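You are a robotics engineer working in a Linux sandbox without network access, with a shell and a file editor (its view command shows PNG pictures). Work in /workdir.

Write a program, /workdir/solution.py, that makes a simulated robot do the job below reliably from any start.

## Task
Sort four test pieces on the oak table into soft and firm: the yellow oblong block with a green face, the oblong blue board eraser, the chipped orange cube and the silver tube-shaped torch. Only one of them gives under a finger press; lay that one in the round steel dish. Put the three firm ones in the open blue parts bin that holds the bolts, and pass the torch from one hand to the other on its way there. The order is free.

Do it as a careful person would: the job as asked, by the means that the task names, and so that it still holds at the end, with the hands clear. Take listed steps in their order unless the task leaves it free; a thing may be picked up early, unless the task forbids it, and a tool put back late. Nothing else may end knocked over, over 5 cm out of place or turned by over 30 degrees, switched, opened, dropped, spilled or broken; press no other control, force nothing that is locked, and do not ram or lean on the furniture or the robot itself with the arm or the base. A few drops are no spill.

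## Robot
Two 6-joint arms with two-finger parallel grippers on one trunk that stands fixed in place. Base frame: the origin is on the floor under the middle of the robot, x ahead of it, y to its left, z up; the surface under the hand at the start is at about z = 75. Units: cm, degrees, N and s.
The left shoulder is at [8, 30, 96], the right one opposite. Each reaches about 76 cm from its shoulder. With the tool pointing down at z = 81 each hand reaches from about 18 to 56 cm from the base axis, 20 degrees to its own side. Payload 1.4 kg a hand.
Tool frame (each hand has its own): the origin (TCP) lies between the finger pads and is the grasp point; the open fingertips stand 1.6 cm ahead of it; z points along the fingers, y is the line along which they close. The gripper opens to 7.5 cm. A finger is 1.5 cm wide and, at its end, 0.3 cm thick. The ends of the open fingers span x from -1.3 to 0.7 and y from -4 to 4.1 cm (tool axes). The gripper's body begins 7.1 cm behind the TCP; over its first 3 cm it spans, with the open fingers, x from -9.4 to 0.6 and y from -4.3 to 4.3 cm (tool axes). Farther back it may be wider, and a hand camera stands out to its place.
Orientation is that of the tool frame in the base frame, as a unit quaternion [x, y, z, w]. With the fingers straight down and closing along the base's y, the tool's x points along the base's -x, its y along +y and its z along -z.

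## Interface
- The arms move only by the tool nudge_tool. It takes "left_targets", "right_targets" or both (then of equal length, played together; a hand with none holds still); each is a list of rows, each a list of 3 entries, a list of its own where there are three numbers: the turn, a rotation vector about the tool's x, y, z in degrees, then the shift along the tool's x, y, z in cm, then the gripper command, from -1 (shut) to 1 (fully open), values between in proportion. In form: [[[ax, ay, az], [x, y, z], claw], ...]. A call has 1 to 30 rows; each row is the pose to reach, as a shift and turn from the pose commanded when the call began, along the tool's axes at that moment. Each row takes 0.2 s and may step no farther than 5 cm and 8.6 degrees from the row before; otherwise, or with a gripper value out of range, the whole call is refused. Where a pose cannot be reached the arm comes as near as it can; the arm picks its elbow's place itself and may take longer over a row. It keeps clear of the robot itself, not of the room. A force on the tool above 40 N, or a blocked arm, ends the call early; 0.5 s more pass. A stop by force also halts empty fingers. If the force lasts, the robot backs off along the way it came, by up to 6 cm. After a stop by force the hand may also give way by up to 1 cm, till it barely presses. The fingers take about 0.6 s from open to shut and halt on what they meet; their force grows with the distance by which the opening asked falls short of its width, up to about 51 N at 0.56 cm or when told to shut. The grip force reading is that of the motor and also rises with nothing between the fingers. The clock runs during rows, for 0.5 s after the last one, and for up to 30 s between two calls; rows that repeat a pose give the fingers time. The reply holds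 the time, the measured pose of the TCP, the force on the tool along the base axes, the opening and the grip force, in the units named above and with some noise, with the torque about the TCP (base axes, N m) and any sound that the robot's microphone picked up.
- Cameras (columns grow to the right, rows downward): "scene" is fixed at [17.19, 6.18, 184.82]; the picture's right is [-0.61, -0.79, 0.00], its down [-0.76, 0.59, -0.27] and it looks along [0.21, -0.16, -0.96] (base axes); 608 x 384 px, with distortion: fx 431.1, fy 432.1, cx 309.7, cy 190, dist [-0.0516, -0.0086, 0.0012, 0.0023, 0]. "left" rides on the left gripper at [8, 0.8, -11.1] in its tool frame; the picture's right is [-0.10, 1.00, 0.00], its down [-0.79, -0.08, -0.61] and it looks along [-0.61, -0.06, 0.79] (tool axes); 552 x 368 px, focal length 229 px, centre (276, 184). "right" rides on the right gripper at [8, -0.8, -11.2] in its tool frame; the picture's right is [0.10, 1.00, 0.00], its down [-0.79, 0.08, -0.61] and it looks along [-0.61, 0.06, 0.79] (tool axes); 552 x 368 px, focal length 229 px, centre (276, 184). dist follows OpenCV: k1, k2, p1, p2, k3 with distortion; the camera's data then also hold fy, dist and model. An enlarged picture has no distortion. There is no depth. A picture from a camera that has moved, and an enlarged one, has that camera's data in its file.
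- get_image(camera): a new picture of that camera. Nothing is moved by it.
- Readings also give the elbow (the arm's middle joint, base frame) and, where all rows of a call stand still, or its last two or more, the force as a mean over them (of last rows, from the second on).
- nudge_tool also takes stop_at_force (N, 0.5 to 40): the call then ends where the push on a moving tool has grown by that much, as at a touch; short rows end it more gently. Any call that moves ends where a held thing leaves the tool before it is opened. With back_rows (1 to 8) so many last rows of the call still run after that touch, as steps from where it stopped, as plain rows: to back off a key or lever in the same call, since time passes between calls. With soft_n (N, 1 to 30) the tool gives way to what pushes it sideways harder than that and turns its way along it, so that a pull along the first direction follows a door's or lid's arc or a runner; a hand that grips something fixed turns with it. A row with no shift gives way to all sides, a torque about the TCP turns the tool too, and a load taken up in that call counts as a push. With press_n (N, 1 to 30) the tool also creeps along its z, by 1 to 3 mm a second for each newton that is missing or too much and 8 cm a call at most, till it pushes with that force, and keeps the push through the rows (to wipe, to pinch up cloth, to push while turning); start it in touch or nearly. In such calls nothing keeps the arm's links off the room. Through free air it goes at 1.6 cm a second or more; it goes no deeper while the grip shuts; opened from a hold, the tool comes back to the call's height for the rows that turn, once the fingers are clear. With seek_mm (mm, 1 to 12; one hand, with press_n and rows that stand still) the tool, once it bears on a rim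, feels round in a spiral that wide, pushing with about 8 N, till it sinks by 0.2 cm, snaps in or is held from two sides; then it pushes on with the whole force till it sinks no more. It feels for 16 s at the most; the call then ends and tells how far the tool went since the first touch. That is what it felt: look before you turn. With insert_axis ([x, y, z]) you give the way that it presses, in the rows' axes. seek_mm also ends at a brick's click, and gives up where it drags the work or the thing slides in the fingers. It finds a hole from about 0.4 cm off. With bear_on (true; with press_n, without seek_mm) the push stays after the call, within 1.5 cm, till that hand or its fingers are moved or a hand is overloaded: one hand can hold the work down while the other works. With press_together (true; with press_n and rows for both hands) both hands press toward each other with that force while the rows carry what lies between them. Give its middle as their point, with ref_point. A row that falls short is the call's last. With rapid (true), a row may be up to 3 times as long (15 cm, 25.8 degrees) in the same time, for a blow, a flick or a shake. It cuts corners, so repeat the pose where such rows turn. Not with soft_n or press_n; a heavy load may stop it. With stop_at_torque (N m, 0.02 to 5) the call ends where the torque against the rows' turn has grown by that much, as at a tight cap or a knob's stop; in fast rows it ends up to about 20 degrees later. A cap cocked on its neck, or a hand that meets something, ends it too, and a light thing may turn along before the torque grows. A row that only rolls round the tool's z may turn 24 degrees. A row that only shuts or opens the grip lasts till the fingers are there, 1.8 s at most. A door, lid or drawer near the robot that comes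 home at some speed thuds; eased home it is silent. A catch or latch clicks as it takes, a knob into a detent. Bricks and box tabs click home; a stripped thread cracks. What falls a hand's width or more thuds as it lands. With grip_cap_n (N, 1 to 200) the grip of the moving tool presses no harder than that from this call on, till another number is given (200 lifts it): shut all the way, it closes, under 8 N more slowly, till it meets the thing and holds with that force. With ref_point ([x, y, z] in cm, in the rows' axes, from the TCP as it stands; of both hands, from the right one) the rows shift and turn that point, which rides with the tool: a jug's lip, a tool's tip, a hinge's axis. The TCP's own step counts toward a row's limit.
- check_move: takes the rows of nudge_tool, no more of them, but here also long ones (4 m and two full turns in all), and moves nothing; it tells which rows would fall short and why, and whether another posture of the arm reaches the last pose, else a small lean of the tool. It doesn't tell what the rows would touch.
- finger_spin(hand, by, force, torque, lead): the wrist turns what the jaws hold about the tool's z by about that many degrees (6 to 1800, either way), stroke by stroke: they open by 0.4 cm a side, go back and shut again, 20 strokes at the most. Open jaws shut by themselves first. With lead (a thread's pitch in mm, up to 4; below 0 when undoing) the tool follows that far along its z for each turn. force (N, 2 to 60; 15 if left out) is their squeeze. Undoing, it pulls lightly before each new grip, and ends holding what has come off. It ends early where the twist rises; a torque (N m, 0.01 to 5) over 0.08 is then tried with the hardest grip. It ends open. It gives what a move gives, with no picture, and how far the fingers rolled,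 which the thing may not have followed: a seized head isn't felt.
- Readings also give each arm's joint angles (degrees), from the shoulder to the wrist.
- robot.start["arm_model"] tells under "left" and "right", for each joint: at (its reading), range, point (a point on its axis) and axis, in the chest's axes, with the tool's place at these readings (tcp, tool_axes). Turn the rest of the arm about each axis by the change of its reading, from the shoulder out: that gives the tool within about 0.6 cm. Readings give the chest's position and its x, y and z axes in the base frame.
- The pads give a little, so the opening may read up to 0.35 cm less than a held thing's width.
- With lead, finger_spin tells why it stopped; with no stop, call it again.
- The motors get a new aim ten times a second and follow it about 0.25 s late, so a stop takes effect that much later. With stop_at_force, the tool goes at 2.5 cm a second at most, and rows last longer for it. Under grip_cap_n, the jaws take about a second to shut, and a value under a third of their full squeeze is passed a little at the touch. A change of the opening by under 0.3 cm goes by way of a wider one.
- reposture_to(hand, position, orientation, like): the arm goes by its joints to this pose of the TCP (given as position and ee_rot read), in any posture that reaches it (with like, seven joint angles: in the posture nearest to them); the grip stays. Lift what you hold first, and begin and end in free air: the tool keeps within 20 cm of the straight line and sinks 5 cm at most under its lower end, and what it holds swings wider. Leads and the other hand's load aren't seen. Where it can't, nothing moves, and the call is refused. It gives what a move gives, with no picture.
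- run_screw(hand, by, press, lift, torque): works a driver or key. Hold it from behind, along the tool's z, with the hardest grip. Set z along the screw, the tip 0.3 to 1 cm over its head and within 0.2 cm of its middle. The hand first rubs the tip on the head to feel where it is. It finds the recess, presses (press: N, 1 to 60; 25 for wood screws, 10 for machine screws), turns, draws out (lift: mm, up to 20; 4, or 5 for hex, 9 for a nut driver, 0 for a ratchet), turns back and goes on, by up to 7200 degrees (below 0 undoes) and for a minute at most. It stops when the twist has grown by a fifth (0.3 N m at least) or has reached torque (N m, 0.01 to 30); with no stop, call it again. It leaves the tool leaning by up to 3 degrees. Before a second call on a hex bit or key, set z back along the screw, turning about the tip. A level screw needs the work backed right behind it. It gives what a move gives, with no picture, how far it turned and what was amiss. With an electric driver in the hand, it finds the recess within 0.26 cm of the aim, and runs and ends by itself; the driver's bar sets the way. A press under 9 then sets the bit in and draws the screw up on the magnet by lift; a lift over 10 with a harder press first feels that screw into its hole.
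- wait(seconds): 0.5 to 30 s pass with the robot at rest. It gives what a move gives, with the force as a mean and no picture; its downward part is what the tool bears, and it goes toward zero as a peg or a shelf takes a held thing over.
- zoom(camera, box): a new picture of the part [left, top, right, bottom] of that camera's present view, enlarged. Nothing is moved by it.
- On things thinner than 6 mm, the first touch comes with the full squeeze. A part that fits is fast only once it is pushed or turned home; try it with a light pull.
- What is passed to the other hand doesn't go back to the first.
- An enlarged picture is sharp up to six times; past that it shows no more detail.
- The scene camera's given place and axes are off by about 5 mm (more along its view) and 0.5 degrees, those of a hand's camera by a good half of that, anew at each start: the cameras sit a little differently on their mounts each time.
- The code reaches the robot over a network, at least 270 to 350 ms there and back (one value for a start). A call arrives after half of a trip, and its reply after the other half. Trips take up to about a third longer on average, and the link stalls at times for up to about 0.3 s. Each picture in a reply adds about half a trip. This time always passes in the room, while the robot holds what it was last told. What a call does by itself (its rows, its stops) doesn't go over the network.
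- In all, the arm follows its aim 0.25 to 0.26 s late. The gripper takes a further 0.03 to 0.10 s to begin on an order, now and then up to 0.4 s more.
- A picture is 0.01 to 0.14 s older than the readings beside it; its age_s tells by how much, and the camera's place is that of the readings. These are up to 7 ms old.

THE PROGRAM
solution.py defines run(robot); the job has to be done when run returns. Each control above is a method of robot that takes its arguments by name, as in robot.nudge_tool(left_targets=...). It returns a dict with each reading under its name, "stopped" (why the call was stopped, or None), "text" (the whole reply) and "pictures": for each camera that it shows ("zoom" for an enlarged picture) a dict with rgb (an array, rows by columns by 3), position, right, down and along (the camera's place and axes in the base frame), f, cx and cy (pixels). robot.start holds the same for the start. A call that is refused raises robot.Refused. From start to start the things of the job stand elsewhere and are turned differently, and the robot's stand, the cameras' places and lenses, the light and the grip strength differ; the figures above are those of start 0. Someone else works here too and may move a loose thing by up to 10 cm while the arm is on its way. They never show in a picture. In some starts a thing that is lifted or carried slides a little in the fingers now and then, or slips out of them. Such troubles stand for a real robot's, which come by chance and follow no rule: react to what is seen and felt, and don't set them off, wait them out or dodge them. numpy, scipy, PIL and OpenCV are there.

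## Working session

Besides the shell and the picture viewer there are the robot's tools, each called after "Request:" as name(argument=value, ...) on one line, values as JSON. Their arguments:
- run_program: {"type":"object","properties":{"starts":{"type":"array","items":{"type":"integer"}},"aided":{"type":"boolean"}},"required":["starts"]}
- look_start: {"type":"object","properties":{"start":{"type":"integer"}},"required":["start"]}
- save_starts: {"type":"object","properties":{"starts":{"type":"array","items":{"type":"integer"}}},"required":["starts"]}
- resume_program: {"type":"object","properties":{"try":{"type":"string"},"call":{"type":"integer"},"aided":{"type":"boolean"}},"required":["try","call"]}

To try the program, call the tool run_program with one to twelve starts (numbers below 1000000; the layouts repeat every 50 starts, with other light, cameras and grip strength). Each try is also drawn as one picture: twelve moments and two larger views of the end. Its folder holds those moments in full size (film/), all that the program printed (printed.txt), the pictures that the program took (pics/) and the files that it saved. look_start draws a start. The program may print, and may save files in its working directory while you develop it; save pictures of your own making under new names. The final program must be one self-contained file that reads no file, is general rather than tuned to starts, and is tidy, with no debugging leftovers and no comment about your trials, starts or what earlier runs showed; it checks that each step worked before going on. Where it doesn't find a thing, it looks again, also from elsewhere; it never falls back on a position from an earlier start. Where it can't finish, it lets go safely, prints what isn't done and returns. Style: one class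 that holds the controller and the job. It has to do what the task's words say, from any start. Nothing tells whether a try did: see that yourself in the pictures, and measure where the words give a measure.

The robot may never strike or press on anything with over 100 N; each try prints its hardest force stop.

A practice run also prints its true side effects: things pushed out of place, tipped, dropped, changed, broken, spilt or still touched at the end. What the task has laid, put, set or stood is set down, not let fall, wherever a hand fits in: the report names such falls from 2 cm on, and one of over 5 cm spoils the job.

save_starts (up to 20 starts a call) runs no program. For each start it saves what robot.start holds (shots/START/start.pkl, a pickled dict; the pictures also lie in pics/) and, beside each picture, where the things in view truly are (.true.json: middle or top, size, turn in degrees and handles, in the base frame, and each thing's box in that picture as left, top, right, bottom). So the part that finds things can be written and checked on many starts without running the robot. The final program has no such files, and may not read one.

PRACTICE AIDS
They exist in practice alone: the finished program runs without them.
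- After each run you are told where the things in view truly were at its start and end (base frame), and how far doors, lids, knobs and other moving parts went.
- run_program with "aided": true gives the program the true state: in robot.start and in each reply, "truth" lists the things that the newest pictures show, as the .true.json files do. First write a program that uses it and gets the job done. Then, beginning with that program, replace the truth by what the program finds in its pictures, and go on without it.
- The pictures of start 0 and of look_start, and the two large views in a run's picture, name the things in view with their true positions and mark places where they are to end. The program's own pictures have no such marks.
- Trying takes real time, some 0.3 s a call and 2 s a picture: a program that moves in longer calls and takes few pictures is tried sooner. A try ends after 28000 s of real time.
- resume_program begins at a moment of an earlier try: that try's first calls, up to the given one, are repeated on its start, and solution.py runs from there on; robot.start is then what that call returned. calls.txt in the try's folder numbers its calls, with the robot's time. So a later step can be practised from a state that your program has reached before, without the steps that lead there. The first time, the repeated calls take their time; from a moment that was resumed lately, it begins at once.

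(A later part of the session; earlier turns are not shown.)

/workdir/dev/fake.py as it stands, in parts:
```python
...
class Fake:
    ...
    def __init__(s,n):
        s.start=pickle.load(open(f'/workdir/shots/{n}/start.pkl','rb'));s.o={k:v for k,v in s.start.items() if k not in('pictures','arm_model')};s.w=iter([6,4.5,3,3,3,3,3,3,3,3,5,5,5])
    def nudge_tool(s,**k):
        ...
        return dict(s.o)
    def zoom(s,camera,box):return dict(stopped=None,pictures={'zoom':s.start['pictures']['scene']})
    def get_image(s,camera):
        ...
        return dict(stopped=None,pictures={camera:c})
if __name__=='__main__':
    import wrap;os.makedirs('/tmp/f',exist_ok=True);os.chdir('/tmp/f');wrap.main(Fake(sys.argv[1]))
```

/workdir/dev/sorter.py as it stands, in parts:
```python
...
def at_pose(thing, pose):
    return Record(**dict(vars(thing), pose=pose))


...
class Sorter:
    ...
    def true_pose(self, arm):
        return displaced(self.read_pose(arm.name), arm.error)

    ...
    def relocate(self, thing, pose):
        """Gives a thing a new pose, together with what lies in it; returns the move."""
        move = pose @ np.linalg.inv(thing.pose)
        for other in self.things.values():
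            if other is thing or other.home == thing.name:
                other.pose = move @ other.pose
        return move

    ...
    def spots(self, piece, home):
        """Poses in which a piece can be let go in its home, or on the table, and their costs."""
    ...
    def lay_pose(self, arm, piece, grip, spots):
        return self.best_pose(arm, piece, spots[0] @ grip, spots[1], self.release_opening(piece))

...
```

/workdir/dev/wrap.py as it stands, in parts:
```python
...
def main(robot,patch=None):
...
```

Request:
run_program(starts=[0,3,4,5,6,11], aided=true)

```text
start 0: the program ran to its end; ended at 22 s after 10 calls; force stops 0; side effects: none; picture: runs/009_start0/film.png
truly, at the start (base frame, cm): sponge middle [30.0, -25.4, 76.6]; parts dish top [56.2, -29.0, 76.4], turned 110.0 degrees; torch middle [48.1, 24.4, 77.2], turned 147.0 degrees; blue parts bin top [55.0, 3.0, 75.2], turned -90.0 degrees; board eraser middle [32.8, -1.0, 76.5], turned -142.0 degrees; chipped orange cube middle [26.5, -10.5, 76.5], turned -11.0 degrees; hex key middle [54.5, 39.0, 75.2], turned -86.0 degrees; turntable power switch middle [35.2, -50.0, 82.3], turned to 0.0 degrees (shut 0.0, open 60.0); steel parts dish middle [56.2, -29.0, 77.1], turned 110.0 degrees; green practice cube middle [54.3, 49.7, 76.8], turned -88.0 degrees; bolt middle [50.4, 3.0, 76.2], turned -90.0 degrees; bolt middle [53.6, 3.0, 76.2], turned -90.0 degrees; blue parts bin middle [55.0, 3.0, 79.5], turned -90.0 degrees; blue practice cube middle [54.3, 53.5, 76.8], turned -90.0 degrees; turntable mode switch middle [35.2, -55.5, 82.3], turned to 0.0 degrees (shut 0.0, open 60.0); bolt middle [56.8, 3.0, 76.2], turned -90.0 degrees
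truly, at the end (base frame, cm): sponge middle [30.0, -25.4, 76.6]; parts dish top [56.2, -29.0, 76.4], turned 110.0 degrees; torch middle [48.1, 24.4, 77.2], turned 147.0 degrees; blue parts bin top [55.0, 3.0, 75.2], turned -90.0 degrees; board eraser middle [32.8, -1.0, 76.5], turned -142.0 degrees; chipped orange cube middle [26.5, -10.5, 76.5], turned -11.0 degrees; turntable power switch middle [35.2, -50.0, 82.3], turned to 0.0 degrees (shut 0.0, open 60.0); steel parts dish middle [56.2, -29.0, 77.1], turned 110.0 degrees; turntable mode switch middle [35.2, -55.5, 82.3], turned to 0.0 degrees (shut 0.0, open 60.0); bolt middle [50.4, 3.0, 76.2], turned -90.0 degrees; turntable speed switch middle [35.2, -61.0, 82.3], turned to 0.0 degrees (shut 0.0, open 60.0); bolt middle [53.6, 3.0, 76.2], turned -90.0 degrees; blue parts bin middle [55.0, 3.0, 79.5], turned -90.0 degrees; bolt middle [56.8, 3.0, 76.2], turned -90.0 degrees; turntable disc middle [49.5, -61.0, 82.2], turned to 0.0 degrees (shut 0.0, open 360.0); turntable reset button middle [35.2, -66.5, 81.7], slid to -0.0 (shut 0.0, open 0.3)
truly, parts that move: turntable power switch turns from 0 (shut) to 60 (open) degrees: 0 at the start, 0 to 0 on the way, 0 at the end; turntable mode switch turns from 0 (shut) to 60 (open) degrees: 0 at the start, 0 to 0 on the way, 0 at the end; turntable speed switch turns from 0 (shut) to 60 (open) degrees: 0 at the start, 0 to 0 on the way, 0 at the end; turntable reset button slides from 0 (shut) to 3 (open) mm: -0 at the start, -0 to -0 on the way, -0 at the end; turntable start button slides from 0 (shut) to 3 (open) mm: -0 at the start, -0 to -0 on the way, -0 at the end; turntable disc turns from 0 (shut) to 360 (open) degrees: 0 at the start, 0 to 0 on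 the way, 0 at the end
CRASH ~~~~~~~~~~^^^^^^^^^^^^^^^^^^^^^^^^^^
  File "/workdir/dev/wrap.py", line 50, in f
    if not(n=='glide' and sys._getframe(1).f_code.co_namein('settle',)):
                          ^^^^^^^^^^^^^^^^^^^^^^^^^^^^^^^^^
AttributeError: 'code' object has no attribute 'co_namein'. Did you mean: 'co_name'?

start 3: the program ran to its end; ended at 22 s after 10 calls; force stops 0; side effects: none; picture: runs/009_start3/film.png
truly, at the start (base frame, cm): sponge middle [32.0, -11.6, 76.6]; parts dish top [59.7, -22.2, 76.4], turned -63.0 degrees; torch middle [49.0, 29.4, 77.2], turned -1.0 degrees; blue parts bin top [55.0, 3.0, 75.2], turned -90.0 degrees; board eraser middle [35.3, 14.0, 76.5], turned -135.0 degrees; chipped orange cube middle [43.9, -7.8, 76.5], turned -165.0 degrees; turntable power switch middle [35.2, -50.0, 82.3], turned to 0.0 degrees (shut 0.0, open 60.0); steel parts dish middle [59.7, -22.2, 77.1], turned -63.0 degrees; turntable mode switch middle [35.2, -55.5, 82.3], turned to 0.0 degrees (shut 0.0, open 60.0); turntable speed switch middle [35.2, -61.0, 82.3], turned to 0.0 degrees (shut 0.0, open 60.0); turntable disc middle [49.5, -61.0, 82.2], turned to 0.0 degrees (shut 0.0, open 360.0); bolt middle [50.4, 3.0, 76.2], turned -90.0 degrees; turntable reset button middle [35.2, -66.5, 81.7], slid to -0.0 (shut 0.0, open 0.3); blue parts bin middle [55.0, 3.0, 79.5], turned -90.0 degrees; bolt middle [53.6, 3.0, 76.2], turned -90.0 degrees; bolt middle [56.8, 3.0, 76.2], turned -90.0 degrees
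truly, at the end (base frame, cm): sponge middle [32.0, -11.6, 76.6]; parts dish top [59.7, -22.2, 76.4], turned -63.0 degrees; torch middle [49.0, 29.4, 77.2], turned -1.0 degrees; blue parts bin top [55.0, 3.0, 75.2], turned -90.0 degrees; board eraser middle [35.3, 14.0, 76.5], turned -135.0 degrees; chipped orange cube middle [43.9, -7.8, 76.5], turned -165.0 degrees; bolt middle [50.4, 3.0, 76.2], turned -90.0 degrees; bolt middle [53.6, 3.0, 76.2], turned -90.0 degrees; blue parts bin middle [55.0, 3.0, 79.5], turned -90.0 degrees; bolt middle [56.8, 3.0, 76.2], turned -90.0 degrees; steel parts dish middle [59.7, -22.2, 77.1], turned -63.0 degrees; bolt middle [60.0, 3.0, 76.2], turned -90.0 degrees; turntable power switch middle [35.2, -50.0, 82.3], turned to 0.0 degrees (shut 0.0, open 60.0); blue practice cube middle [54.3, 53.5, 76.8], turned -90.0 degrees; red practice cube middle [54.3, 57.3, 76.8], turned -92.0 degrees; green practice cube middle [54.3, 49.7, 76.8], turned -88.0 degrees
truly, parts that move: turntable power switch turns from 0 (shut) to 60 (open) degrees: 0 at the start, 0 to 0 on the way, 0 at the end; turntable mode switch turns from 0 (shut) to 60 (open) degrees: 0 at the start, 0 to 0 on the way, 0 at the end; turntable speed switch turns from 0 (shut) to 60 (open) degrees: 0 at the start, 0 to 0 on the way, 0 at the end; turntable disc turns from 0 (shut) to 360 (open) degrees: 0 at the start, 0 to 0 on the way, 0 at the end; turntable reset button slides from 0 (shut) to 3 (open) mm: -0 at the start, -0 to -0 on the way, -0 at the end
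CRASH ~~~~~~~~~~^^^^^^^^^^^^^^^^^^^^^^^^^^
  File "/workdir/dev/wrap.py", line 50, in f
    if not(n=='glide' and sys._getframe(1).f_code.co_namein('settle',)):
                          ^^^^^^^^^^^^^^^^^^^^^^^^^^^^^^^^^
AttributeError: 'code' object has no attribute 'co_namein'. Did you mean: 'co_name'?

start 4: the program ran to its end; ended at 22 s after 10 calls; force stops 0; side effects: none; picture: runs/009_start4/film.png
truly, at the start (base frame, cm): sponge middle [33.9, -16.8, 76.6]; parts dish top [52.0, -23.7, 76.4], turned -81.0 degrees; torch middle [43.2, 22.4, 77.2], turned 85.0 degrees; blue parts bin top [50.0, -2.0, 75.2], turned -90.0 degrees; board eraser middle [27.5, 14.6, 76.5], turned 109.0 degrees; chipped orange cube middle [21.7, -14.8, 76.5], turned -121.0 degrees; hex key middle [49.5, 34.0, 75.2], turned -86.0 degrees; bolt middle [45.4, -2.0, 76.2], turned -90.0 degrees; green practice cube middle [49.3, 44.7, 76.8], turned -88.0 degrees; blue parts bin middle [50.0, -2.0, 79.5], turned -90.0 degrees; bolt middle [48.6, -2.0, 76.2], turned -90.0 degrees; steel parts dish middle [52.0, -23.7, 77.1], turned -81.0 degrees; blue practice cube middle [49.3, 48.5, 76.8], turned -90.0 degrees; bolt middle [51.8, -2.0, 76.2], turned -90.0 degrees; cube tray middle [51.2, 48.5, 75.8], turned -90.0 degrees; red practice cube middle [49.3, 52.3, 76.8], turned -92.0 degrees
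truly, at the end (base frame, cm): sponge middle [33.9, -16.8, 76.6]; parts dish top [52.0, -23.7, 76.4], turned -81.0 degrees; torch middle [43.2, 22.4, 77.2], turned 85.0 degrees; blue parts bin top [50.0, -2.0, 75.2], turned -90.0 degrees; board eraser middle [27.5, 14.6, 76.5], turned 109.0 degrees; chipped orange cube middle [21.7, -14.8, 76.5], turned -121.0 degrees; steel parts dish middle [52.0, -23.7, 77.1], turned -81.0 degrees; bolt middle [45.4, -2.0, 76.2], turned -90.0 degrees; bolt middle [48.6, -2.0, 76.2], turned -90.0 degrees; blue parts bin middle [50.0, -2.0, 79.5], turned -90.0 degrees; bolt middle [51.8, -2.0, 76.2], turned -90.0 degrees; bolt middle [55.0, -2.0, 76.2], turned -90.0 degrees; turntable power switch middle [30.2, -55.0, 82.3], turned to 0.0 degrees (shut 0.0, open 60.0); red practice cube middle [49.3, 52.3, 76.8], turned -92.0 degrees; blue practice cube middle [49.3, 48.5, 76.8], turned -90.0 degrees; green practice cube middle [49.3, 44.7, 76.8], turned -88.0 degrees
truly, parts that move: turntable power switch turns from 0 (shut) to 60 (open) degrees: 0 at the start, 0 to 0 on the way, 0 at the end; turntable mode switch turns from 0 (shut) to 60 (open) degrees: 0 at the start, 0 to 0 on the way, 0 at the end; turntable speed switch turns from 0 (shut) to 60 (open) degrees: 0 at the start, 0 to 0 on the way, 0 at the end; turntable reset button slides from 0 (shut) to 3 (open) mm: -0 at the start, -0 to -0 on the way, -0 at the end; turntable start button slides from 0 (shut) to 3 (open) mm: -0 at the start, -0 to -0 on the way, -0 at the end; turntable disc turns from 0 (shut) to 360 (open) degrees: 0 at the start, 0 to 0 on the way, 0 at the end
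CRASH ~~~~~~~~~~^^^^^^^^^^^^^^^^^^^^^^^^^^
  File "/workdir/dev/wrap.py", line 50, in f
    if not(n=='glide' and sys._getframe(1).f_code.co_namein('settle',)):
                          ^^^^^^^^^^^^^^^^^^^^^^^^^^^^^^^^^
AttributeError: 'code' object has no attribute 'co_namein'. Did you mean: 'co_name'?

start 5: the program ran to its end; ended at 22 s after 10 calls; force stops 0; side effects: none; picture: runs/009_start5/film.png
truly, at the start (base frame, cm): sponge middle [35.6, -9.8, 76.6]; parts dish top [53.1, -23.6, 76.4], turned -93.0 degrees; torch middle [48.3, 28.4, 77.2], turned -104.0 degrees; blue parts bin top [60.0, 8.0, 75.2], turned -90.0 degrees; board eraser middle [33.6, 9.5, 76.5], turned -117.0 degrees; chipped orange cube middle [53.8, -3.4, 76.5], turned -120.0 degrees; turntable power switch middle [40.2, -45.0, 82.3], turned to 0.0 degrees (shut 0.0, open 60.0); steel parts dish middle [53.1, -23.6, 77.1], turned -93.0 degrees; turntable mode switch middle [40.2, -50.5, 82.3], turned to 0.0 degrees (shut 0.0, open 60.0); turntable speed switch middle [40.2, -56.0, 82.3], turned to 0.0 degrees (shut 0.0, open 60.0); turntable disc middle [54.5, -56.0, 82.2], turned to 0.0 degrees (shut 0.0, open 360.0); turntable reset button middle [40.2, -61.5, 81.7], slid to -0.0 (shut 0.0, open 0.3); turntable start button middle [40.2, -67.0, 81.7], slid to -0.0 (shut 0.0, open 0.3); bolt middle [55.4, 8.0, 76.2], turned -90.0 degrees; bolt middle [58.6, 8.0, 76.2], turned -90.0 degrees; blue parts bin middle [60.0, 8.0, 79.5], turned -90.0 degrees
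truly, at the end (base frame, cm): sponge middle [35.6, -9.8, 76.6]; parts dish top [53.1, -23.6, 76.4], turned -93.0 degrees; torch middle [48.3, 28.4, 77.2], turned -104.0 degrees; blue parts bin top [60.0, 8.0, 75.2], turned -90.0 degrees; board eraser middle [33.6, 9.5, 76.5], turned -117.0 degrees; chipped orange cube middle [53.8, -3.4, 76.5], turned -120.0 degrees; steel parts dish middle [53.1, -23.6, 77.1], turned -93.0 degrees; bolt middle [55.4, 8.0, 76.2], turned -90.0 degrees; bolt middle [58.6, 8.0, 76.2], turned -90.0 degrees; blue parts bin middle [60.0, 8.0, 79.5], turned -90.0 degrees; bolt middle [61.8, 8.0, 76.2], turned -90.0 degrees; bolt middle [65.0, 8.0, 76.2], turned -90.0 degrees; turntable power switch middle [40.2, -45.0, 82.3], turned to 0.0 degrees (shut 0.0, open 60.0); turntable mode switch middle [40.2, -50.5, 82.3], turned to 0.0 degrees (shut 0.0, open 60.0)
truly, parts that move: turntable power switch turns from 0 (shut) to 60 (open) degrees: 0 at the start, 0 to 0 on the way, 0 at the end; turntable mode switch turns from 0 (shut) to 60 (open) degrees: 0 at the start, 0 to 0 on the way, 0 at the end; turntable speed switch turns from 0 (shut) to 60 (open) degrees: 0 at the start, 0 to 0 on the way, 0 at the end; turntable disc turns from 0 (shut) to 360 (open) degrees: 0 at the start, 0 to 0 on the way, 0 at the end; turntable reset button slides from 0 (shut) to 3 (open) mm: -0 at the start, -0 to -0 on the way, -0 at the end; turntable start button slides from 0 (shut) to 3 (open) mm: -0 at the start, -0 to -0 on the way, -0 at the end; top pedestal drawer slides from 0 (shut) to 455 (open) mm: 0 at the start, 0 to 0 on the way, 0 at the end
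CRASH ~~~~~~~~~~^^^^^^^^^^^^^^^^^^^^^^^^^^
  File "/workdir/dev/wrap.py", line 50, in f
    if not(n=='glide' and sys._getframe(1).f_code.co_namein('settle',)):
                          ^^^^^^^^^^^^^^^^^^^^^^^^^^^^^^^^^
AttributeError: 'code' object has no attribute 'co_namein'. Did you mean: 'co_name'?

start 6: the program ran to its end; ended at 20 s after 10 calls; force stops 0; side effects: none; picture: runs/009_start6/film.png
truly, at the start (base frame, cm): sponge middle [47.2, -26.4, 76.6]; parts dish top [66.4, -25.3, 76.4], turned -107.0 degrees; torch middle [42.4, 12.1, 77.2], turned -21.0 degrees; blue parts bin top [60.0, -2.0, 75.2], turned -90.0 degrees; board eraser middle [37.5, -0.1, 76.5], turned 52.0 degrees; chipped orange cube middle [42.1, -13.5, 76.5], turned 48.0 degrees; turntable power switch middle [40.2, -55.0, 82.3], turned to 0.0 degrees (shut 0.0, open 60.0); hex key middle [59.5, 34.0, 75.2], turned -86.0 degrees; green practice cube middle [59.3, 44.7, 76.8], turned -88.0 degrees; bolt middle [55.4, -2.0, 76.2], turned -90.0 degrees; turntable mode switch middle [40.2, -60.5, 82.3], turned to 0.0 degrees (shut 0.0, open 60.0); blue practice cube middle [59.3, 48.5, 76.8], turned -90.0 degrees; steel parts dish middle [66.4, -25.3, 77.1], turned -107.0 degrees; bolt middle [58.6, -2.0, 76.2], turned -90.0 degrees; blue parts bin middle [60.0, -2.0, 79.5], turned -90.0 degrees
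truly, at the end (base frame, cm): sponge middle [47.2, -26.4, 76.6]; parts dish top [66.4, -25.3, 76.4], turned -107.0 degrees; torch middle [42.4, 12.1, 77.2], turned -21.0 degrees; blue parts bin top [60.0, -2.0, 75.2], turned -90.0 degrees; board eraser middle [37.5, -0.1, 76.5], turned 52.0 degrees; chipped orange cube middle [42.1, -13.5, 76.5], turned 48.0 degrees; steel parts dish middle [66.4, -25.3, 77.1], turned -107.0 degrees; bolt middle [55.4, -2.0, 76.2], turned -90.0 degrees; bolt middle [58.6, -2.0, 76.2], turned -90.0 degrees; blue parts bin middle [60.0, -2.0, 79.5], turned -90.0 degrees; bolt middle [61.8, -2.0, 76.2], turned -90.0 degrees; turntable power switch middle [40.2, -55.0, 82.3], turned to 0.0 degrees (shut 0.0, open 60.0); bolt middle [65.0, -2.0, 76.2], turned -90.0 degrees; turntable mode switch middle [40.2, -60.5, 82.3], turned to 0.0 degrees (shut 0.0, open 60.0); turntable speed switch middle [40.2, -66.0, 82.3], turned to 0.0 degrees (shut 0.0, open 60.0); turntable disc middle [54.5, -66.0, 82.2], turned to 0.0 degrees (shut 0.0, open 360.0)
truly, parts that move: turntable power switch turns from 0 (shut) to 60 (open) degrees: 0 at the start, 0 to 0 on the way, 0 at the end; turntable mode switch turns from 0 (shut) to 60 (open) degrees: 0 at the start, 0 to 0 on the way, 0 at the end; turntable speed switch turns from 0 (shut) to 60 (open) degrees: 0 at the start, 0 to 0 on the way, 0 at the end; turntable reset button slides from 0 (shut) to 3 (open) mm: -0 at the start, -0 to -0 on the way, -0 at the end; turntable start button slides from 0 (shut) to 3 (open) mm: -0 at the start, -0 to -0 on the way, -0 at the end; turntable disc turns from 0 (shut) to 360 (open) degrees: 0 at the start, 0 to 0 on the way, 0 at the end
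CRASH ~~~~~~~~~~^^^^^^^^^^^^^^^^^^^^^^^^^^
  File "/workdir/dev/wrap.py", line 50, in f
    if not(n=='glide' and sys._getframe(1).f_code.co_namein('settle',)):
                          ^^^^^^^^^^^^^^^^^^^^^^^^^^^^^^^^^
AttributeError: 'code' object has no attribute 'co_namein'. Did you mean: 'co_name'?

start 11: the program ran to its end; ended at 22 s after 10 calls; force stops 0; side effects: none; picture: runs/009_start11/film.png
truly, at the start (base frame, cm): sponge middle [32.5, -30.5, 76.6]; parts dish top [39.3, -15.6, 76.4], turned -158.0 degrees; torch middle [35.0, 31.5, 77.2], turned -66.0 degrees; blue parts bin top [50.0, 3.0, 75.2], turned -90.0 degrees; board eraser middle [25.1, 10.4, 76.5], turned 28.0 degrees; chipped orange cube middle [22.0, -0.9, 76.5], turned 68.0 degrees; steel parts dish middle [39.3, -15.6, 77.1], turned -158.0 degrees; hex key middle [49.5, 39.0, 75.2], turned -86.0 degrees; bolt middle [45.4, 3.0, 76.2], turned -90.0 degrees; green practice cube middle [49.3, 49.7, 76.8], turned -88.0 degrees; bolt middle [48.6, 3.0, 76.2], turned -90.0 degrees; blue parts bin middle [50.0, 3.0, 79.5], turned -90.0 degrees; bolt middle [51.8, 3.0, 76.2], turned -90.0 degrees; blue practice cube middle [49.3, 53.5, 76.8], turned -90.0 degrees; cube tray middle [51.2, 53.5, 75.8], turned -90.0 degrees; black practice cube middle [53.1, 53.5, 76.8], turned -89.0 degrees
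truly, at the end (base frame, cm): sponge middle [32.5, -30.5, 76.6]; parts dish top [39.3, -15.6, 76.4], turned -158.0 degrees; torch middle [35.0, 31.5, 77.2], turned -66.0 degrees; blue parts bin top [50.0, 3.0, 75.2], turned -90.0 degrees; board eraser middle [25.1, 10.4, 76.5], turned 28.0 degrees; chipped orange cube middle [22.0, -0.9, 76.5], turned 68.0 degrees; steel parts dish middle [39.3, -15.6, 77.1], turned -158.0 degrees; turntable power switch middle [30.2, -50.0, 82.3], turned to 0.0 degrees (shut 0.0, open 60.0); turntable mode switch middle [30.2, -55.5, 82.3], turned to 0.0 degrees (shut 0.0, open 60.0); turntable speed switch middle [30.2, -61.0, 82.3], turned to 0.0 degrees (shut 0.0, open 60.0); turntable disc middle [44.5, -61.0, 82.2], turned to 0.0 degrees (shut 0.0, open 360.0); bolt middle [45.4, 3.0, 76.2], turned -90.0 degrees; bolt middle [48.6, 3.0, 76.2], turned -90.0 degrees; blue practice cube middle [49.3, 53.5, 76.8], turned -90.0 degrees; blue parts bin middle [50.0, 3.0, 79.5], turned -90.0 degrees; green practice cube middle [49.3, 49.7, 76.8], turned -88.0 degrees
truly, parts that move: turntable mode switch turns from 0 (shut) to 60 (open) degrees: 0 at the start, 0 to 0 on the way, 0 at the end; turntable power switch turns from 0 (shut) to 60 (open) degrees: 0 at the start, 0 to 0 on the way, 0 at the end; turntable speed switch turns from 0 (shut) to 60 (open) degrees: 0 at the start, 0 to 0 on the way, 0 at the end; turntable disc turns from 0 (shut) to 360 (open) degrees: 0 at the start, 0 to 0 on the way, 0 at the end
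CRASH ~~~~~~~~~~^^^^^^^^^^^^^^^^^^^^^^^^^^
  File "/workdir/dev/wrap.py", line 50, in f
    if not(n=='glide' and sys._getframe(1).f_code.co_namein('settle',)):
                          ^^^^^^^^^^^^^^^^^^^^^^^^^^^^^^^^^
AttributeError: 'code' object has no attribute 'co_namein'. Did you mean: 'co_name'?
```

```bash
cd /workdir; sed -i "s/co_namein('settle',)/co_name in('settle',)/" dev/wrap.py
python - <<'E'
t=open('dev/fake.py').read()
t=t.replace("    def zoom(s","""    def wait(s,seconds):return dict(s.o)
    def reposture_to(s,hand,position,orientation,like):
        s.o[hand+'_position']=np.array(position);s.o[hand+'_ee_rot']=np.array(orientation);return dict(s.o)
    def zoom(s""")
t=t.replace("s.w=iter([6,4.5,3,3,3,3,3,3,3,3,5,5,5])","s.w=iter([6,4.5,5.5,3,3,3,3,3,3,3,3,5,5,5]+[3]*100)")
t=t.replace("wrap.main(Fake(sys.argv[1]))","""wrap.main(Fake(sys.argv[1]),patch)""")
t=t.replace("if __name__","""def patch(sorter,out):
    C=sorter.Sorter;cf,ch,lay,lf,hm=C.confirm,C.check_hold,C.lay,C.look_for,C.check_home
    def confirm(S,a,p):
        try:cf(S,a,sorter.at_pose(p,p.pose))
        except RuntimeError:pass
        return np.eye(4)
    def hold(S,a):
        g=a.grip;r=ch(S,a);a.grip=g;a.piece.pose=S.true_pose(a)@np.linalg.inv(g);return 0,r[1]
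    def home(S,h,p,v):
        P=h.pose;hm(S,h,p,v);S.relocate(h,P);return np.eye(4)
    def lay2(S,a,h):
        p=a.piece;g=S.lay_pose(a,p,a.grip,S.spots(p,h))[1];lay(S,a,h);p.pose=g@np.linalg.inv(a.grip);p.home=h.name;S.things[p.name]=p
    def look(S,n,v):
        k=S.things.get(n);lf(S,n,v)
        if k:S.things[n]=k
    C.confirm,C.check_hold,C.lay,C.look_for,C.check_home=confirm,hold,lay2,look,home
if __name__""")
open('dev/fake.py','w').write(t)
E
timeout 560 python dev/fake.py 53; cut -c1-150 /tmp/f/log.txt | tail -30; for s in 0 11; do dev/L 009_start$s 0 | head -12; done
```

```text
All four pieces are sorted.
130  196.4  look l [0. 0. 0. 0. 0. 0.] 0 [5, 3]
131  196.4  fit eraser [-0.04  0.   -0.39 -0.   23.1  -0.  ] [0.12, 0.1]
131  196.4  lay left bin
132  200.1    travel l [56.3   1.87 91.7 ] miss [ 0. -0.  0. -0. -0.  0.] lag [0. 0. 0.] n 1 Fz 0.1
133  200.1    look l [0. 0. 0. 0. 0. 0.] 0 [5, 3]
134  200.1    fit eraser [ 0.43  0.    0.23 -0.   15.7  -0.  ] [0.12, 0.0]
134  200.1    fit bin [-0.06 -0.06  0.    0.    0.   -0.6 ] [0.0, 0.92]
134  200.1    settle l [56.3   1.87 91.7 ] miss [ 0. -0.  0. -0. -0.  0.] lag [0. 0. 0.] n 0 Fz 0.1
135  202.2    glide l [56.3   1.87 88.2 ] miss [ 0. -0.  0. -0. -0.  0.] lag [0. 0. 0.] n 1 Fz 0.1
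136  204.1    glide l [56.3   1.87 85.9 ] miss [ 0. -0.  0. -0. -0.  0.] lag [-0.  0. -0.] n 1 Fz 0.1
137  205.8    glide l [56.3   1.87 84.3 ] miss [0. 0. 0. 0. 0. 0.] lag [-0.  0. -0.] n 1 Fz 0.1
138  207.7    glide l [56.3   1.87 83.3 ] miss [ 0. -0.  0. -0. -0. -0.] lag [-0.  0. -0.] n 1 Fz 0.1
139  209.6    glide l [56.3   1.87 82.4 ] miss [-0.  0.  0. -0.  0. -0.] lag [-0.  0. -0.] n 1 Fz 0.1
140  211.5    glide l [56.3   1.87 81.6 ] miss [ 0. -0.  0. -0.  0. -0.] lag [-0.  0. -0.] n 1 Fz 0.1
141  213.4    glide l [56.3   1.87 80.8 ] miss [-0. -0.  0. -0. -0.  0.] lag [-0.  0. -0.] n 1 Fz 0.1
142  215.3    glide l [56.3   1.87 80.  ] miss [-0.  0.  0.  0.  0.  0.] lag [-0.  0. -0.] n 1 Fz 0.1
143  217.2    glide l [56.3   1.87 79.2 ] miss [ 0. -0.  0. -0.  0.  0.] lag [-0.  0. -0.] n 1 Fz 0.1
144  219.1    glide l [56.3   1.87 78.4 ] miss [-0.  0.  0. -0.  0.  0.] lag [-0.  0. -0.] n 1 Fz 0.1
144  219.1    lower l [56.3   1.87 82.7 ] miss [-0.   0.  -4.3 -0.   0.   0. ] lag [-0.  0. -0.] n 10 Fz 0.1
145  221.0    open_to l 5.9 5.9 0.0 [56.3   1.87 78.4 ]
146  224.1  survey
147  229.4    travel l [17.42 54.46 99.01] miss [ 0. -0.  0. -0. -0.  0.] lag [0. 0. 0.] n 1 Fz 0.1
151  229.4     dish [ 59.63 -22.12  77.1 ] -12 14.8 0.9 
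151  229.4     bin [55.31  2.88 79.5 ] -1 14.0 0.92 
151  229.4     sponge [ 59.63 -22.12  78.  ] 18 6.6 0.0 dish
151  229.4     cube [50.21  2.43 76.8 ] -1 3.0 0.0 bin
151  229.4     torch [55.34  5.58 78.46] -1 4.4 0.05 bin
151  229.4     eraser [56.3   1.87 82.  ] -1 5.0 -0.0 bin
151  229.4  PRINT All four pieces are sorted.
151  229.4  real 43
 0 0.0 survey
 1 3.1 travel l [17.43 54.46 98.99] miss [0.1 -0.1 -0. -0.3 0.5 -0.3] lag [0. 0. 0.] n 1 Fz 3.2
 2 6.5 travel r [17.43 -54.48 98.99] miss [0.1 0. -0. 0.4 0.4 0.1] lag [0. 0. 0.] n 1 Fz 3.1
 6 6.5 look l [-0.93 -0.23 0.3 1.26 1.06 -1.85] [205 257] [1, 1]
 6 6.5 look r [-0.42 -0.62 -0.05 -1.1 -0.68 2.71] [222 266] [1, 0]
 6 6.5 dish [55.88 -29.13 77.1] -4 14.8 0.81 [56.2, -29.0, 77.1] 110.0 0
 6 6.5 bin [54.43 2.87 79.5] 1 14.0 0.9 [55.0, 3.0, 79.5] -90.0 0
 6 6.5 eraser [32.12 -1.38 76.5] 39 5.0 0.82 [32.8, -1.0, 76.5] -142.0 0
 6 6.5 torch [47.19 24.31 76.94] 148 4.4 0.68 [48.1, 24.4, 77.2] 147.0 0
 6 6.5 cube [26. -10.94 76.5] -10 3.0 0.69 [26.5, -10.5, 76.5] -11.0 0
 6 6.5 sponge [29.56 -25.87 76.6] -104 6.6 0.93 [30.0, -25.4, 76.6] 
 7 6.5 fit sponge [-0.04 -0.07 0. 0. 0. -0.6] [0.95]
 0 0.0 survey
 1 3.1 travel l [17.41 54.48 99.01] miss [0.1 -0. -0.1 -0.3 0.3 -0.5] lag [0. 0. 0.] n 1 Fz 2.4
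 2 7.2 travel r [17.41 -54.46 99.01] miss [0.1 0. -0. 0.3 0.2 0.1] lag [0. 0. 0.] n 1 Fz 1.6
 6 7.2 look l [0.57 -1.27 0.31 0.09 4.44 -2.26] [161 246] [1, 1]
 6 7.2 look r [0.29 -0.75 -0.35 -0.58 -0.26 -0.58] [214 254] [0, 0]
 6 7.2 dish [39.19 -16.44 77.1] -6 14.8 0.79 [39.3, -15.6, 77.1] -158.0 0
 6 7.2 bin [49.87 2.25 79.5] 1 14.0 0.88 [50.0, 3.0, 79.5] -90.0 0
 6 7.2 eraser [25. 9.5 76.5] 29 5.0 0.78 [25.1, 10.4, 76.5] 28.0 0
 6 7.2 torch [34.81 30.5 76.94] -66 4.4 0.68 [35.0, 31.5, 77.2] -66.0 0
 6 7.2 cube [22. -1.75 76.5] -24 3.0 0.71 [22.0, -0.9, 76.5] 68.0 0
 6 7.2 sponge [32.5 -31.13 76.6] 9 6.6 0.92 [32.5, -30.5, 76.6] 
 7 7.2 fit sponge [-0.06 0.01 0. 0. 0. -0.6] [0.94]
```

Request:
run_program(starts=[0,3,4,5,6,11], aided=true)

```text
start 0: the program ran to its end; ended at 315 s after 162 calls; force stops 0; side effects: none; picture: runs/010_start0/film.png
truly, at the start (base frame, cm): sponge middle [30.0, -25.4, 76.6]; parts dish top [56.2, -29.0, 76.4], turned 110.0 degrees; torch middle [48.1, 24.4, 77.2], turned 147.0 degrees; blue parts bin top [55.0, 3.0, 75.2], turned -90.0 degrees; board eraser middle [32.8, -1.0, 76.5], turned -142.0 degrees; chipped orange cube middle [26.5, -10.5, 76.5], turned -11.0 degrees; hex key middle [54.5, 39.0, 75.2], turned -86.0 degrees; turntable power switch middle [35.2, -50.0, 82.3], turned to 0.0 degrees (shut 0.0, open 60.0); steel parts dish middle [56.2, -29.0, 77.1], turned 110.0 degrees; green practice cube middle [54.3, 49.7, 76.8], turned -88.0 degrees; bolt middle [50.4, 3.0, 76.2], turned -90.0 degrees; bolt middle [53.6, 3.0, 76.2], turned -90.0 degrees; blue parts bin middle [55.0, 3.0, 79.5], turned -90.0 degrees; blue practice cube middle [54.3, 53.5, 76.8], turned -90.0 degrees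; turntable mode switch middle [35.2, -55.5, 82.3], turned to 0.0 degrees (shut 0.0, open 60.0); bolt middle [56.8, 3.0, 76.2], turned -90.0 degrees
truly, at the end (base frame, cm): sponge middle [56.5, -29.4, 78.0]; parts dish top [56.2, -29.0, 76.4], turned 110.0 degrees; torch middle [54.3, 7.4, 76.9], turned -2.0 degrees; blue parts bin top [55.0, 3.0, 75.2], turned -90.0 degrees; board eraser middle [55.8, 1.9, 78.2], turned -179.0 degrees; chipped orange cube middle [47.8, 2.1, 76.8], turned 91.0 degrees; turntable mode switch middle [35.2, -55.5, 82.3], turned to 0.0 degrees (shut 0.0, open 60.0); turntable power switch middle [35.2, -50.0, 82.3], turned to 0.0 degrees (shut 0.0, open 60.0); turntable speed switch middle [35.2, -61.0, 82.3], turned to 0.0 degrees (shut 0.0, open 60.0); turntable reset button middle [35.2, -66.5, 81.7], slid to -0.0 (shut 0.0, open 0.3); turntable start button middle [35.2, -72.0, 81.7], slid to -0.0 (shut 0.0, open 0.3); turntable disc middle [49.5, -61.0, 82.2], turned to 0.0 degrees (shut 0.0, open 360.0); blue practice cube middle [54.3, 53.5, 76.8], turned -90.0 degrees; red practice cube middle [54.3, 57.3, 76.8], turned -92.0 degrees; green practice cube middle [54.3, 49.7, 76.8], turned -88.0 degrees; cube tray middle [56.2, 53.5, 75.8], turned -90.0 degrees
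truly, parts that move: turntable power switch turns from 0 (shut) to 60 (open) degrees: 0 at the start, 0 to 0 on the way, 0 at the end; turntable mode switch turns from 0 (shut) to 60 (open) degrees: 0 at the start, 0 to 0 on the way, 0 at the end; turntable speed switch turns from 0 (shut) to 60 (open) degrees: 0 at the start, 0 to 0 on the way, 0 at the end; turntable reset button slides from 0 (shut) to 3 (open) mm: -0 at the start, -0 to -0 on the way, -0 at the end; turntable start button slides from 0 (shut) to 3 (open) mm: -0 at the start, -0 to -0 on the way, -0 at the end; turntable disc turns from 0 (shut) to 360 (open) degrees: 0 at the start, 0 to 0 on the way, 0 at the end; yellow box stop release knob turns from 0 (shut) to 40 (open) degrees: -0 at the start, -0 to -0 on the way, -0 at the end; laptop lid turns from 0 (shut) to 113 (open) degrees: 113.1 at the start, 113.1 to 113.1 on the way, 113.1 at the end
All four pieces are sorted.

start 3: the program ran to its end; ended at 327 s after 169 calls; force stops 0; side effects: none; picture: runs/010_start3/film.png
truly, at the start (base frame, cm): sponge middle [32.0, -11.6, 76.6]; parts dish top [59.7, -22.2, 76.4], turned -63.0 degrees; torch middle [49.0, 29.4, 77.2], turned -1.0 degrees; blue parts bin top [55.0, 3.0, 75.2], turned -90.0 degrees; board eraser middle [35.3, 14.0, 76.5], turned -135.0 degrees; chipped orange cube middle [43.9, -7.8, 76.5], turned -165.0 degrees; turntable power switch middle [35.2, -50.0, 82.3], turned to 0.0 degrees (shut 0.0, open 60.0); steel parts dish middle [59.7, -22.2, 77.1], turned -63.0 degrees; turntable mode switch middle [35.2, -55.5, 82.3], turned to 0.0 degrees (shut 0.0, open 60.0); turntable speed switch middle [35.2, -61.0, 82.3], turned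 to 0.0 degrees (shut 0.0, open 60.0); turntable disc middle [49.5, -61.0, 82.2], turned to 0.0 degrees (shut 0.0, open 360.0); bolt middle [50.4, 3.0, 76.2], turned -90.0 degrees; turntable reset button middle [35.2, -66.5, 81.7], slid to -0.0 (shut 0.0, open 0.3); blue parts bin middle [55.0, 3.0, 79.5], turned -90.0 degrees; bolt middle [53.6, 3.0, 76.2], turned -90.0 degrees; bolt middle [56.8, 3.0, 76.2], turned -90.0 degrees
truly, at the end (base frame, cm): sponge middle [62.8, -22.3, 79.6]; parts dish top [59.7, -22.2, 76.4], turned -64.0 degrees; torch middle [52.9, 8.2, 78.9], turned 3.0 degrees; blue parts bin top [55.3, 4.0, 75.2], turned -88.0 degrees; board eraser middle [57.0, 2.3, 77.9], turned -176.0 degrees; chipped orange cube middle [48.7, 3.0, 77.3], turned -86.0 degrees; turntable power switch middle [35.2, -50.0, 82.3], turned to 0.0 degrees (shut 0.0, open 60.0); turntable mode switch middle [35.2, -55.5, 82.3], turned to 0.0 degrees (shut 0.0, open 60.0); turntable speed switch middle [35.2, -61.0, 82.3], turned to 0.0 degrees (shut 0.0, open 60.0); turntable reset button middle [35.2, -66.5, 81.7], slid to -0.0 (shut 0.0, open 0.3); turntable start button middle [35.2, -72.0, 81.7], slid to -0.0 (shut 0.0, open 0.3); turntable disc middle [49.5, -61.0, 82.2], turned to 0.0 degrees (shut 0.0, open 360.0); blue practice cube middle [54.3, 53.5, 76.8], turned -90.0 degrees; red practice cube middle [54.3, 57.3, 76.8], turned -92.0 degrees; green practice cube middle [54.3, 49.7, 76.8], turned -88.0 degrees; cube tray middle [56.2, 53.5, 75.8], turned -90.0 degrees
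truly, parts that move: turntable power switch turns from 0 (shut) to 60 (open) degrees: 0 at the start, 0 to 0 on the way, 0 at the end; turntable mode switch turns from 0 (shut) to 60 (open) degrees: 0 at the start, 0 to 0 on the way, 0 at the end; turntable speed switch turns from 0 (shut) to 60 (open) degrees: 0 at the start, 0 to 0 on the way, 0 at the end; turntable disc turns from 0 (shut) to 360 (open) degrees: 0 at the start, 0 to 0 on the way, 0 at the end; turntable reset button slides from 0 (shut) to 3 (open) mm: -0 at the start, -0 to -0 on the way, -0 at the end; laptop lid turns from 0 (shut) to 113 (open) degrees: 113.1 at the start, 113.1 to 113.1 on the way, 113.1 at the end; turntable start button slides from 0 (shut) to 3 (open) mm: -0 at the start, -0 to -0 on the way, -0 at the end
All four pieces are sorted.

start 4: the program ran to its end; ended at 382 s after 180 calls; force stops 0; side effects: none; picture: runs/010_start4/film.png
truly, at the start (base frame, cm): sponge middle [33.9, -16.8, 76.6]; parts dish top [52.0, -23.7, 76.4], turned -81.0 degrees; torch middle [43.2, 22.4, 77.2], turned 85.0 degrees; blue parts bin top [50.0, -2.0, 75.2], turned -90.0 degrees; board eraser middle [27.5, 14.6, 76.5], turned 109.0 degrees; chipped orange cube middle [21.7, -14.8, 76.5], turned -121.0 degrees; hex key middle [49.5, 34.0, 75.2], turned -86.0 degrees; bolt middle [45.4, -2.0, 76.2], turned -90.0 degrees; green practice cube middle [49.3, 44.7, 76.8], turned -88.0 degrees; blue parts bin middle [50.0, -2.0, 79.5], turned -90.0 degrees; bolt middle [48.6, -2.0, 76.2], turned -90.0 degrees; steel parts dish middle [52.0, -23.7, 77.1], turned -81.0 degrees; blue practice cube middle [49.3, 48.5, 76.8], turned -90.0 degrees; bolt middle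 [51.8, -2.0, 76.2], turned -90.0 degrees; cube tray middle [51.2, 48.5, 75.8], turned -90.0 degrees; red practice cube middle [49.3, 52.3, 76.8], turned -92.0 degrees
truly, at the end (base frame, cm): sponge middle [51.9, -23.8, 78.0]; parts dish top [52.0, -23.7, 76.4], turned -81.0 degrees; torch middle [50.3, 2.5, 77.1], turned 0.0 degrees; blue parts bin top [50.0, -1.9, 75.2], turned -90.0 degrees; board eraser middle [51.5, -3.0, 78.1], turned 3.0 degrees; chipped orange cube middle [42.0, -1.5, 76.8], turned -87.0 degrees; turntable power switch middle [30.2, -55.0, 82.3], turned to 0.0 degrees (shut 0.0, open 60.0); turntable mode switch middle [30.2, -60.5, 82.3], turned to 0.0 degrees (shut 0.0, open 60.0); turntable speed switch middle [30.2, -66.0, 82.3], turned to 0.0 degrees (shut 0.0, open 60.0); turntable reset button middle [30.2, -71.5, 81.7], slid to -0.0 (shut 0.0, open 0.3); turntable start button middle [30.2, -77.0, 81.7], slid to -0.0 (shut 0.0, open 0.3); turntable disc middle [44.5, -66.0, 82.2], turned to 0.0 degrees (shut 0.0, open 360.0); hex key middle [49.5, 34.0, 75.2], turned -86.0 degrees
truly, parts that move: turntable power switch turns from 0 (shut) to 60 (open) degrees: 0 at the start, 0 to 0 on the way, 0 at the end; turntable mode switch turns from 0 (shut) to 60 (open) degrees: 0 at the start, 0 to 0 on the way, 0 at the end; turntable speed switch turns from 0 (shut) to 60 (open) degrees: 0 at the start, 0 to 0 on the way, 0 at the end; turntable reset button slides from 0 (shut) to 3 (open) mm: -0 at the start, -0 to -0 on the way, -0 at the end; turntable start button slides from 0 (shut) to 3 (open) mm: -0 at the start, -0 to -0 on the way, -0 at the end; turntable disc turns from 0 (shut) to 360 (open) degrees: 0 at the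 start, 0 to 0 on the way, 0 at the end; laptop enter key slides from 0 (shut) to 1 (open) mm: -0 at the start, -0 to -0 on the way, -0 at the end
Trying again: the torch has slipped out of the left hand.
All four pieces are sorted.

start 5: the program ran to its end; ended at 323 s after 162 calls; force stops 0; side effects: none; picture: runs/010_start5/film.png
truly, at the start (base frame, cm): sponge middle [35.6, -9.8, 76.6]; parts dish top [53.1, -23.6, 76.4], turned -93.0 degrees; torch middle [48.3, 28.4, 77.2], turned -104.0 degrees; blue parts bin top [60.0, 8.0, 75.2], turned -90.0 degrees; board eraser middle [33.6, 9.5, 76.5], turned -117.0 degrees; chipped orange cube middle [53.8, -3.4, 76.5], turned -120.0 degrees; turntable power switch middle [40.2, -45.0, 82.3], turned to 0.0 degrees (shut 0.0, open 60.0); steel parts dish middle [53.1, -23.6, 77.1], turned -93.0 degrees; turntable mode switch middle [40.2, -50.5, 82.3], turned to 0.0 degrees (shut 0.0, open 60.0); turntable speed switch middle [40.2, -56.0, 82.3], turned to 0.0 degrees (shut 0.0, open 60.0); turntable disc middle [54.5, -56.0, 82.2], turned to 0.0 degrees (shut 0.0, open 360.0); turntable reset button middle [40.2, -61.5, 81.7], slid to -0.0 (shut 0.0, open 0.3); turntable start button middle [40.2, -67.0, 81.7], slid to -0.0 (shut 0.0, open 0.3); bolt middle [55.4, 8.0, 76.2], turned -90.0 degrees; bolt middle [58.6, 8.0, 76.2], turned -90.0 degrees; blue parts bin middle [60.0, 8.0, 79.5], turned -90.0 degrees
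truly, at the end (base frame, cm): sponge middle [53.0, -23.8, 78.0]; parts dish top [53.1, -23.6, 76.4], turned -93.0 degrees; torch middle [60.6, 12.8, 76.9], turned -2.0 degrees; blue parts bin top [60.0, 8.1, 75.2], turned -90.0 degrees; board eraser middle [61.3, 7.1, 78.1], turned -1.0 degrees; chipped orange cube middle [52.1, 7.3, 76.8], turned 82.0 degrees; turntable speed switch middle [40.2, -56.0, 82.3], turned to 0.0 degrees (shut 0.0, open 60.0); turntable mode switch middle [40.2, -50.5, 82.3], turned to 0.0 degrees (shut 0.0, open 60.0); turntable reset button middle [40.2, -61.5, 81.7], slid to -0.0 (shut 0.0, open 0.3); turntable power switch middle [40.2, -45.0, 82.3], turned to 0.0 degrees (shut 0.0, open 60.0); turntable start button middle [40.2, -67.0, 81.7], slid to -0.0 (shut 0.0, open 0.3); turntable disc middle [54.5, -56.0, 82.2], turned to 0.0 degrees (shut 0.0, open 360.0)
truly, parts that move: turntable power switch turns from 0 (shut) to 60 (open) degrees: 0 at the start, 0 to 0 on the way, 0 at the end; turntable mode switch turns from 0 (shut) to 60 (open) degrees: 0 at the start, 0 to 0 on the way, 0 at the end; turntable speed switch turns from 0 (shut) to 60 (open) degrees: 0 at the start, 0 to 0 on the way, 0 at the end; turntable disc turns from 0 (shut) to 360 (open) degrees: 0 at the start, 0 to 0 on the way, 0 at the end; turntable reset button slides from 0 (shut) to 3 (open) mm: -0 at the start, -0 to -0 on the way, -0 at the end; turntable start button slides from 0 (shut) to 3 (open) mm: -0 at the start, -0 to -0 on the way, -0 at the end; top pedestal drawer slides from 0 (shut) to 455 (open) mm: 0 at the start, 0 to 0 on the way, 0 at the end; laptop lid turns from 0 (shut) to 113 (open) degrees: 113.1 at the start, 113.1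 to 113.1 on the way, 113.1 at the end
All four pieces are sorted.

start 6: the program ran to its end; ended at 352 s after 176 calls; force stops 0; side effects: none; picture: runs/010_start6/film.png
truly, at the start (base frame, cm): sponge middle [47.2, -26.4, 76.6]; parts dish top [66.4, -25.3, 76.4], turned -107.0 degrees; torch middle [42.4, 12.1, 77.2], turned -21.0 degrees; blue parts bin top [60.0, -2.0, 75.2], turned -90.0 degrees; board eraser middle [37.5, -0.1, 76.5], turned 52.0 degrees; chipped orange cube middle [42.1, -13.5, 76.5], turned 48.0 degrees; turntable power switch middle [40.2, -55.0, 82.3], turned to 0.0 degrees (shut 0.0, open 60.0); hex key middle [59.5, 34.0, 75.2], turned -86.0 degrees; green practice cube middle [59.3, 44.7, 76.8], turned -88.0 degrees; bolt middle [55.4, -2.0, 76.2], turned -90.0 degrees; turntable mode switch middle [40.2, -60.5, 82.3], turned to 0.0 degrees (shut 0.0, open 60.0); blue practice cube middle [59.3, 48.5, 76.8], turned -90.0 degrees; steel parts dish middle [66.4, -25.3, 77.1], turned -107.0 degrees; bolt middle [58.6, -2.0, 76.2], turned -90.0 degrees; blue parts bin middle [60.0, -2.0, 79.5], turned -90.0 degrees
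truly, at the end (base frame, cm): sponge middle [66.5, -25.2, 78.0]; parts dish top [66.4, -25.3, 76.4], turned -107.0 degrees; torch middle [59.7, 2.7, 76.9], turned 1.0 degrees; blue parts bin top [60.1, -1.6, 75.2], turned -90.0 degrees; board eraser middle [62.8, -2.5, 78.2], turned -178.0 degrees; chipped orange cube middle [53.6, -2.5, 76.8], turned 92.0 degrees; turntable power switch middle [40.2, -55.0, 82.3], turned to 0.0 degrees (shut 0.0, open 60.0); turntable mode switch middle [40.2, -60.5, 82.3], turned to 0.0 degrees (shut 0.0, open 60.0); turntable speed switch middle [40.2, -66.0, 82.3], turned to 0.0 degrees (shut 0.0, open 60.0); turntable reset button middle [40.2, -71.5, 81.7], slid to -0.0 (shut 0.0, open 0.3); turntable start button middle [40.2, -77.0, 81.7], slid to -0.0 (shut 0.0, open 0.3); turntable disc middle [54.5, -66.0, 82.2], turned to 0.0 degrees (shut 0.0, open 360.0)
truly, parts that move: turntable power switch turns from 0 (shut) to 60 (open) degrees: 0 at the start, 0 to 0 on the way, 0 at the end; turntable mode switch turns from 0 (shut) to 60 (open) degrees: 0 at the start, 0 to 0 on the way, 0 at the end; turntable speed switch turns from 0 (shut) to 60 (open) degrees: 0 at the start, 0 to 0 on the way, 0 at the end; turntable reset button slides from 0 (shut) to 3 (open) mm: -0 at the start, -0 to -0 on the way, -0 at the end; turntable start button slides from 0 (shut) to 3 (open) mm: -0 at the start, -0 to -0 on the way, -0 at the end; turntable disc turns from 0 (shut) to 360 (open) degrees: 0 at the start, 0 to 0 on the way, 0 at the end; laptop enter key slides from 0 (shut) to 1 (open) mm: -0 at the start, -0 to -0 on the way, -0 at the end; laptop lid turns from 0 (shut) to 113 (open) degrees: 113.1 at the start, 113.1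 to 113.1 on the way, 113.1 at the end
Trying again: the torch is not where it was.
All four pieces are sorted.

start 11: the program ran to its end; ended at 375 s after 183 calls; force stops 0; side effects: none; picture: runs/010_start11/film.png
truly, at the start (base frame, cm): sponge middle [32.5, -30.5, 76.6]; parts dish top [39.3, -15.6, 76.4], turned -158.0 degrees; torch middle [35.0, 31.5, 77.2], turned -66.0 degrees; blue parts bin top [50.0, 3.0, 75.2], turned -90.0 degrees; board eraser middle [25.1, 10.4, 76.5], turned 28.0 degrees; chipped orange cube middle [22.0, -0.9, 76.5], turned 68.0 degrees; steel parts dish middle [39.3, -15.6, 77.1], turned -158.0 degrees; hex key middle [49.5, 39.0, 75.2], turned -86.0 degrees; bolt middle [45.4, 3.0, 76.2], turned -90.0 degrees; green practice cube middle [49.3, 49.7, 76.8], turned -88.0 degrees; bolt middle [48.6, 3.0, 76.2], turned -90.0 degrees; blue parts bin middle [50.0, 3.0, 79.5], turned -90.0 degrees; bolt middle [51.8, 3.0, 76.2], turned -90.0 degrees; blue practice cube middle [49.3, 53.5, 76.8], turned -90.0 degrees; cube tray middle [51.2, 53.5, 75.8], turned -90.0 degrees; black practice cube middle [53.1, 53.5, 76.8], turned -89.0 degrees
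truly, at the end (base frame, cm): sponge middle [39.1, -15.4, 78.0]; parts dish top [39.3, -15.6, 76.4], turned -158.0 degrees; torch middle [50.3, 8.0, 77.0], turned -176.0 degrees; blue parts bin top [49.9, 3.2, 75.2], turned -90.0 degrees; board eraser middle [51.9, 2.0, 77.9], turned -1.0 degrees; chipped orange cube middle [43.1, 2.4, 76.8], turned 90.0 degrees; turntable mode switch middle [30.2, -55.5, 82.3], turned to 0.0 degrees (shut 0.0, open 60.0); turntable power switch middle [30.2, -50.0, 82.3], turned to 0.0 degrees (shut 0.0, open 60.0); turntable speed switch middle [30.2, -61.0, 82.3], turned to 0.0 degrees (shut 0.0, open 60.0); turntable reset button middle [30.2, -66.5, 81.7], slid to -0.0 (shut 0.0, open 0.3); turntable start button middle [30.2, -72.0, 81.7], slid to -0.0 (shut 0.0, open 0.3); turntable disc middle [44.5, -61.0, 82.2], turned to 0.0 degrees (shut 0.0, open 360.0); blue practice cube middle [49.3, 53.5, 76.8], turned -90.0 degrees; green practice cube middle [49.3, 49.7, 76.8], turned -88.0 degrees; red practice cube middle [49.3, 57.3, 76.8], turned -92.0 degrees; cube tray middle [51.2, 53.5, 75.8], turned -90.0 degrees
truly, parts that move: turntable mode switch turns from 0 (shut) to 60 (open) degrees: 0 at the start, 0 to 0 on the way, 0 at the end; turntable power switch turns from 0 (shut) to 60 (open) degrees: 0 at the start, 0 to 0 on the way, 0 at the end; turntable speed switch turns from 0 (shut) to 60 (open) degrees: 0 at the start, 0 to 0 on the way, 0 at the end; turntable disc turns from 0 (shut) to 360 (open) degrees: 0 at the start, 0 to 0 on the way, 0 at the end; turntable reset button slides from 0 (shut) to 3 (open) mm: -0 at the start, -0 to -0 on the way, -0 at the end; turntable start button slides from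 0 (shut) to 3 (open) mm: -0 at the start, -0 to -0 on the way, -0 at the end
Trying again: the cube is not where it was.
Not sorted: torch.
```

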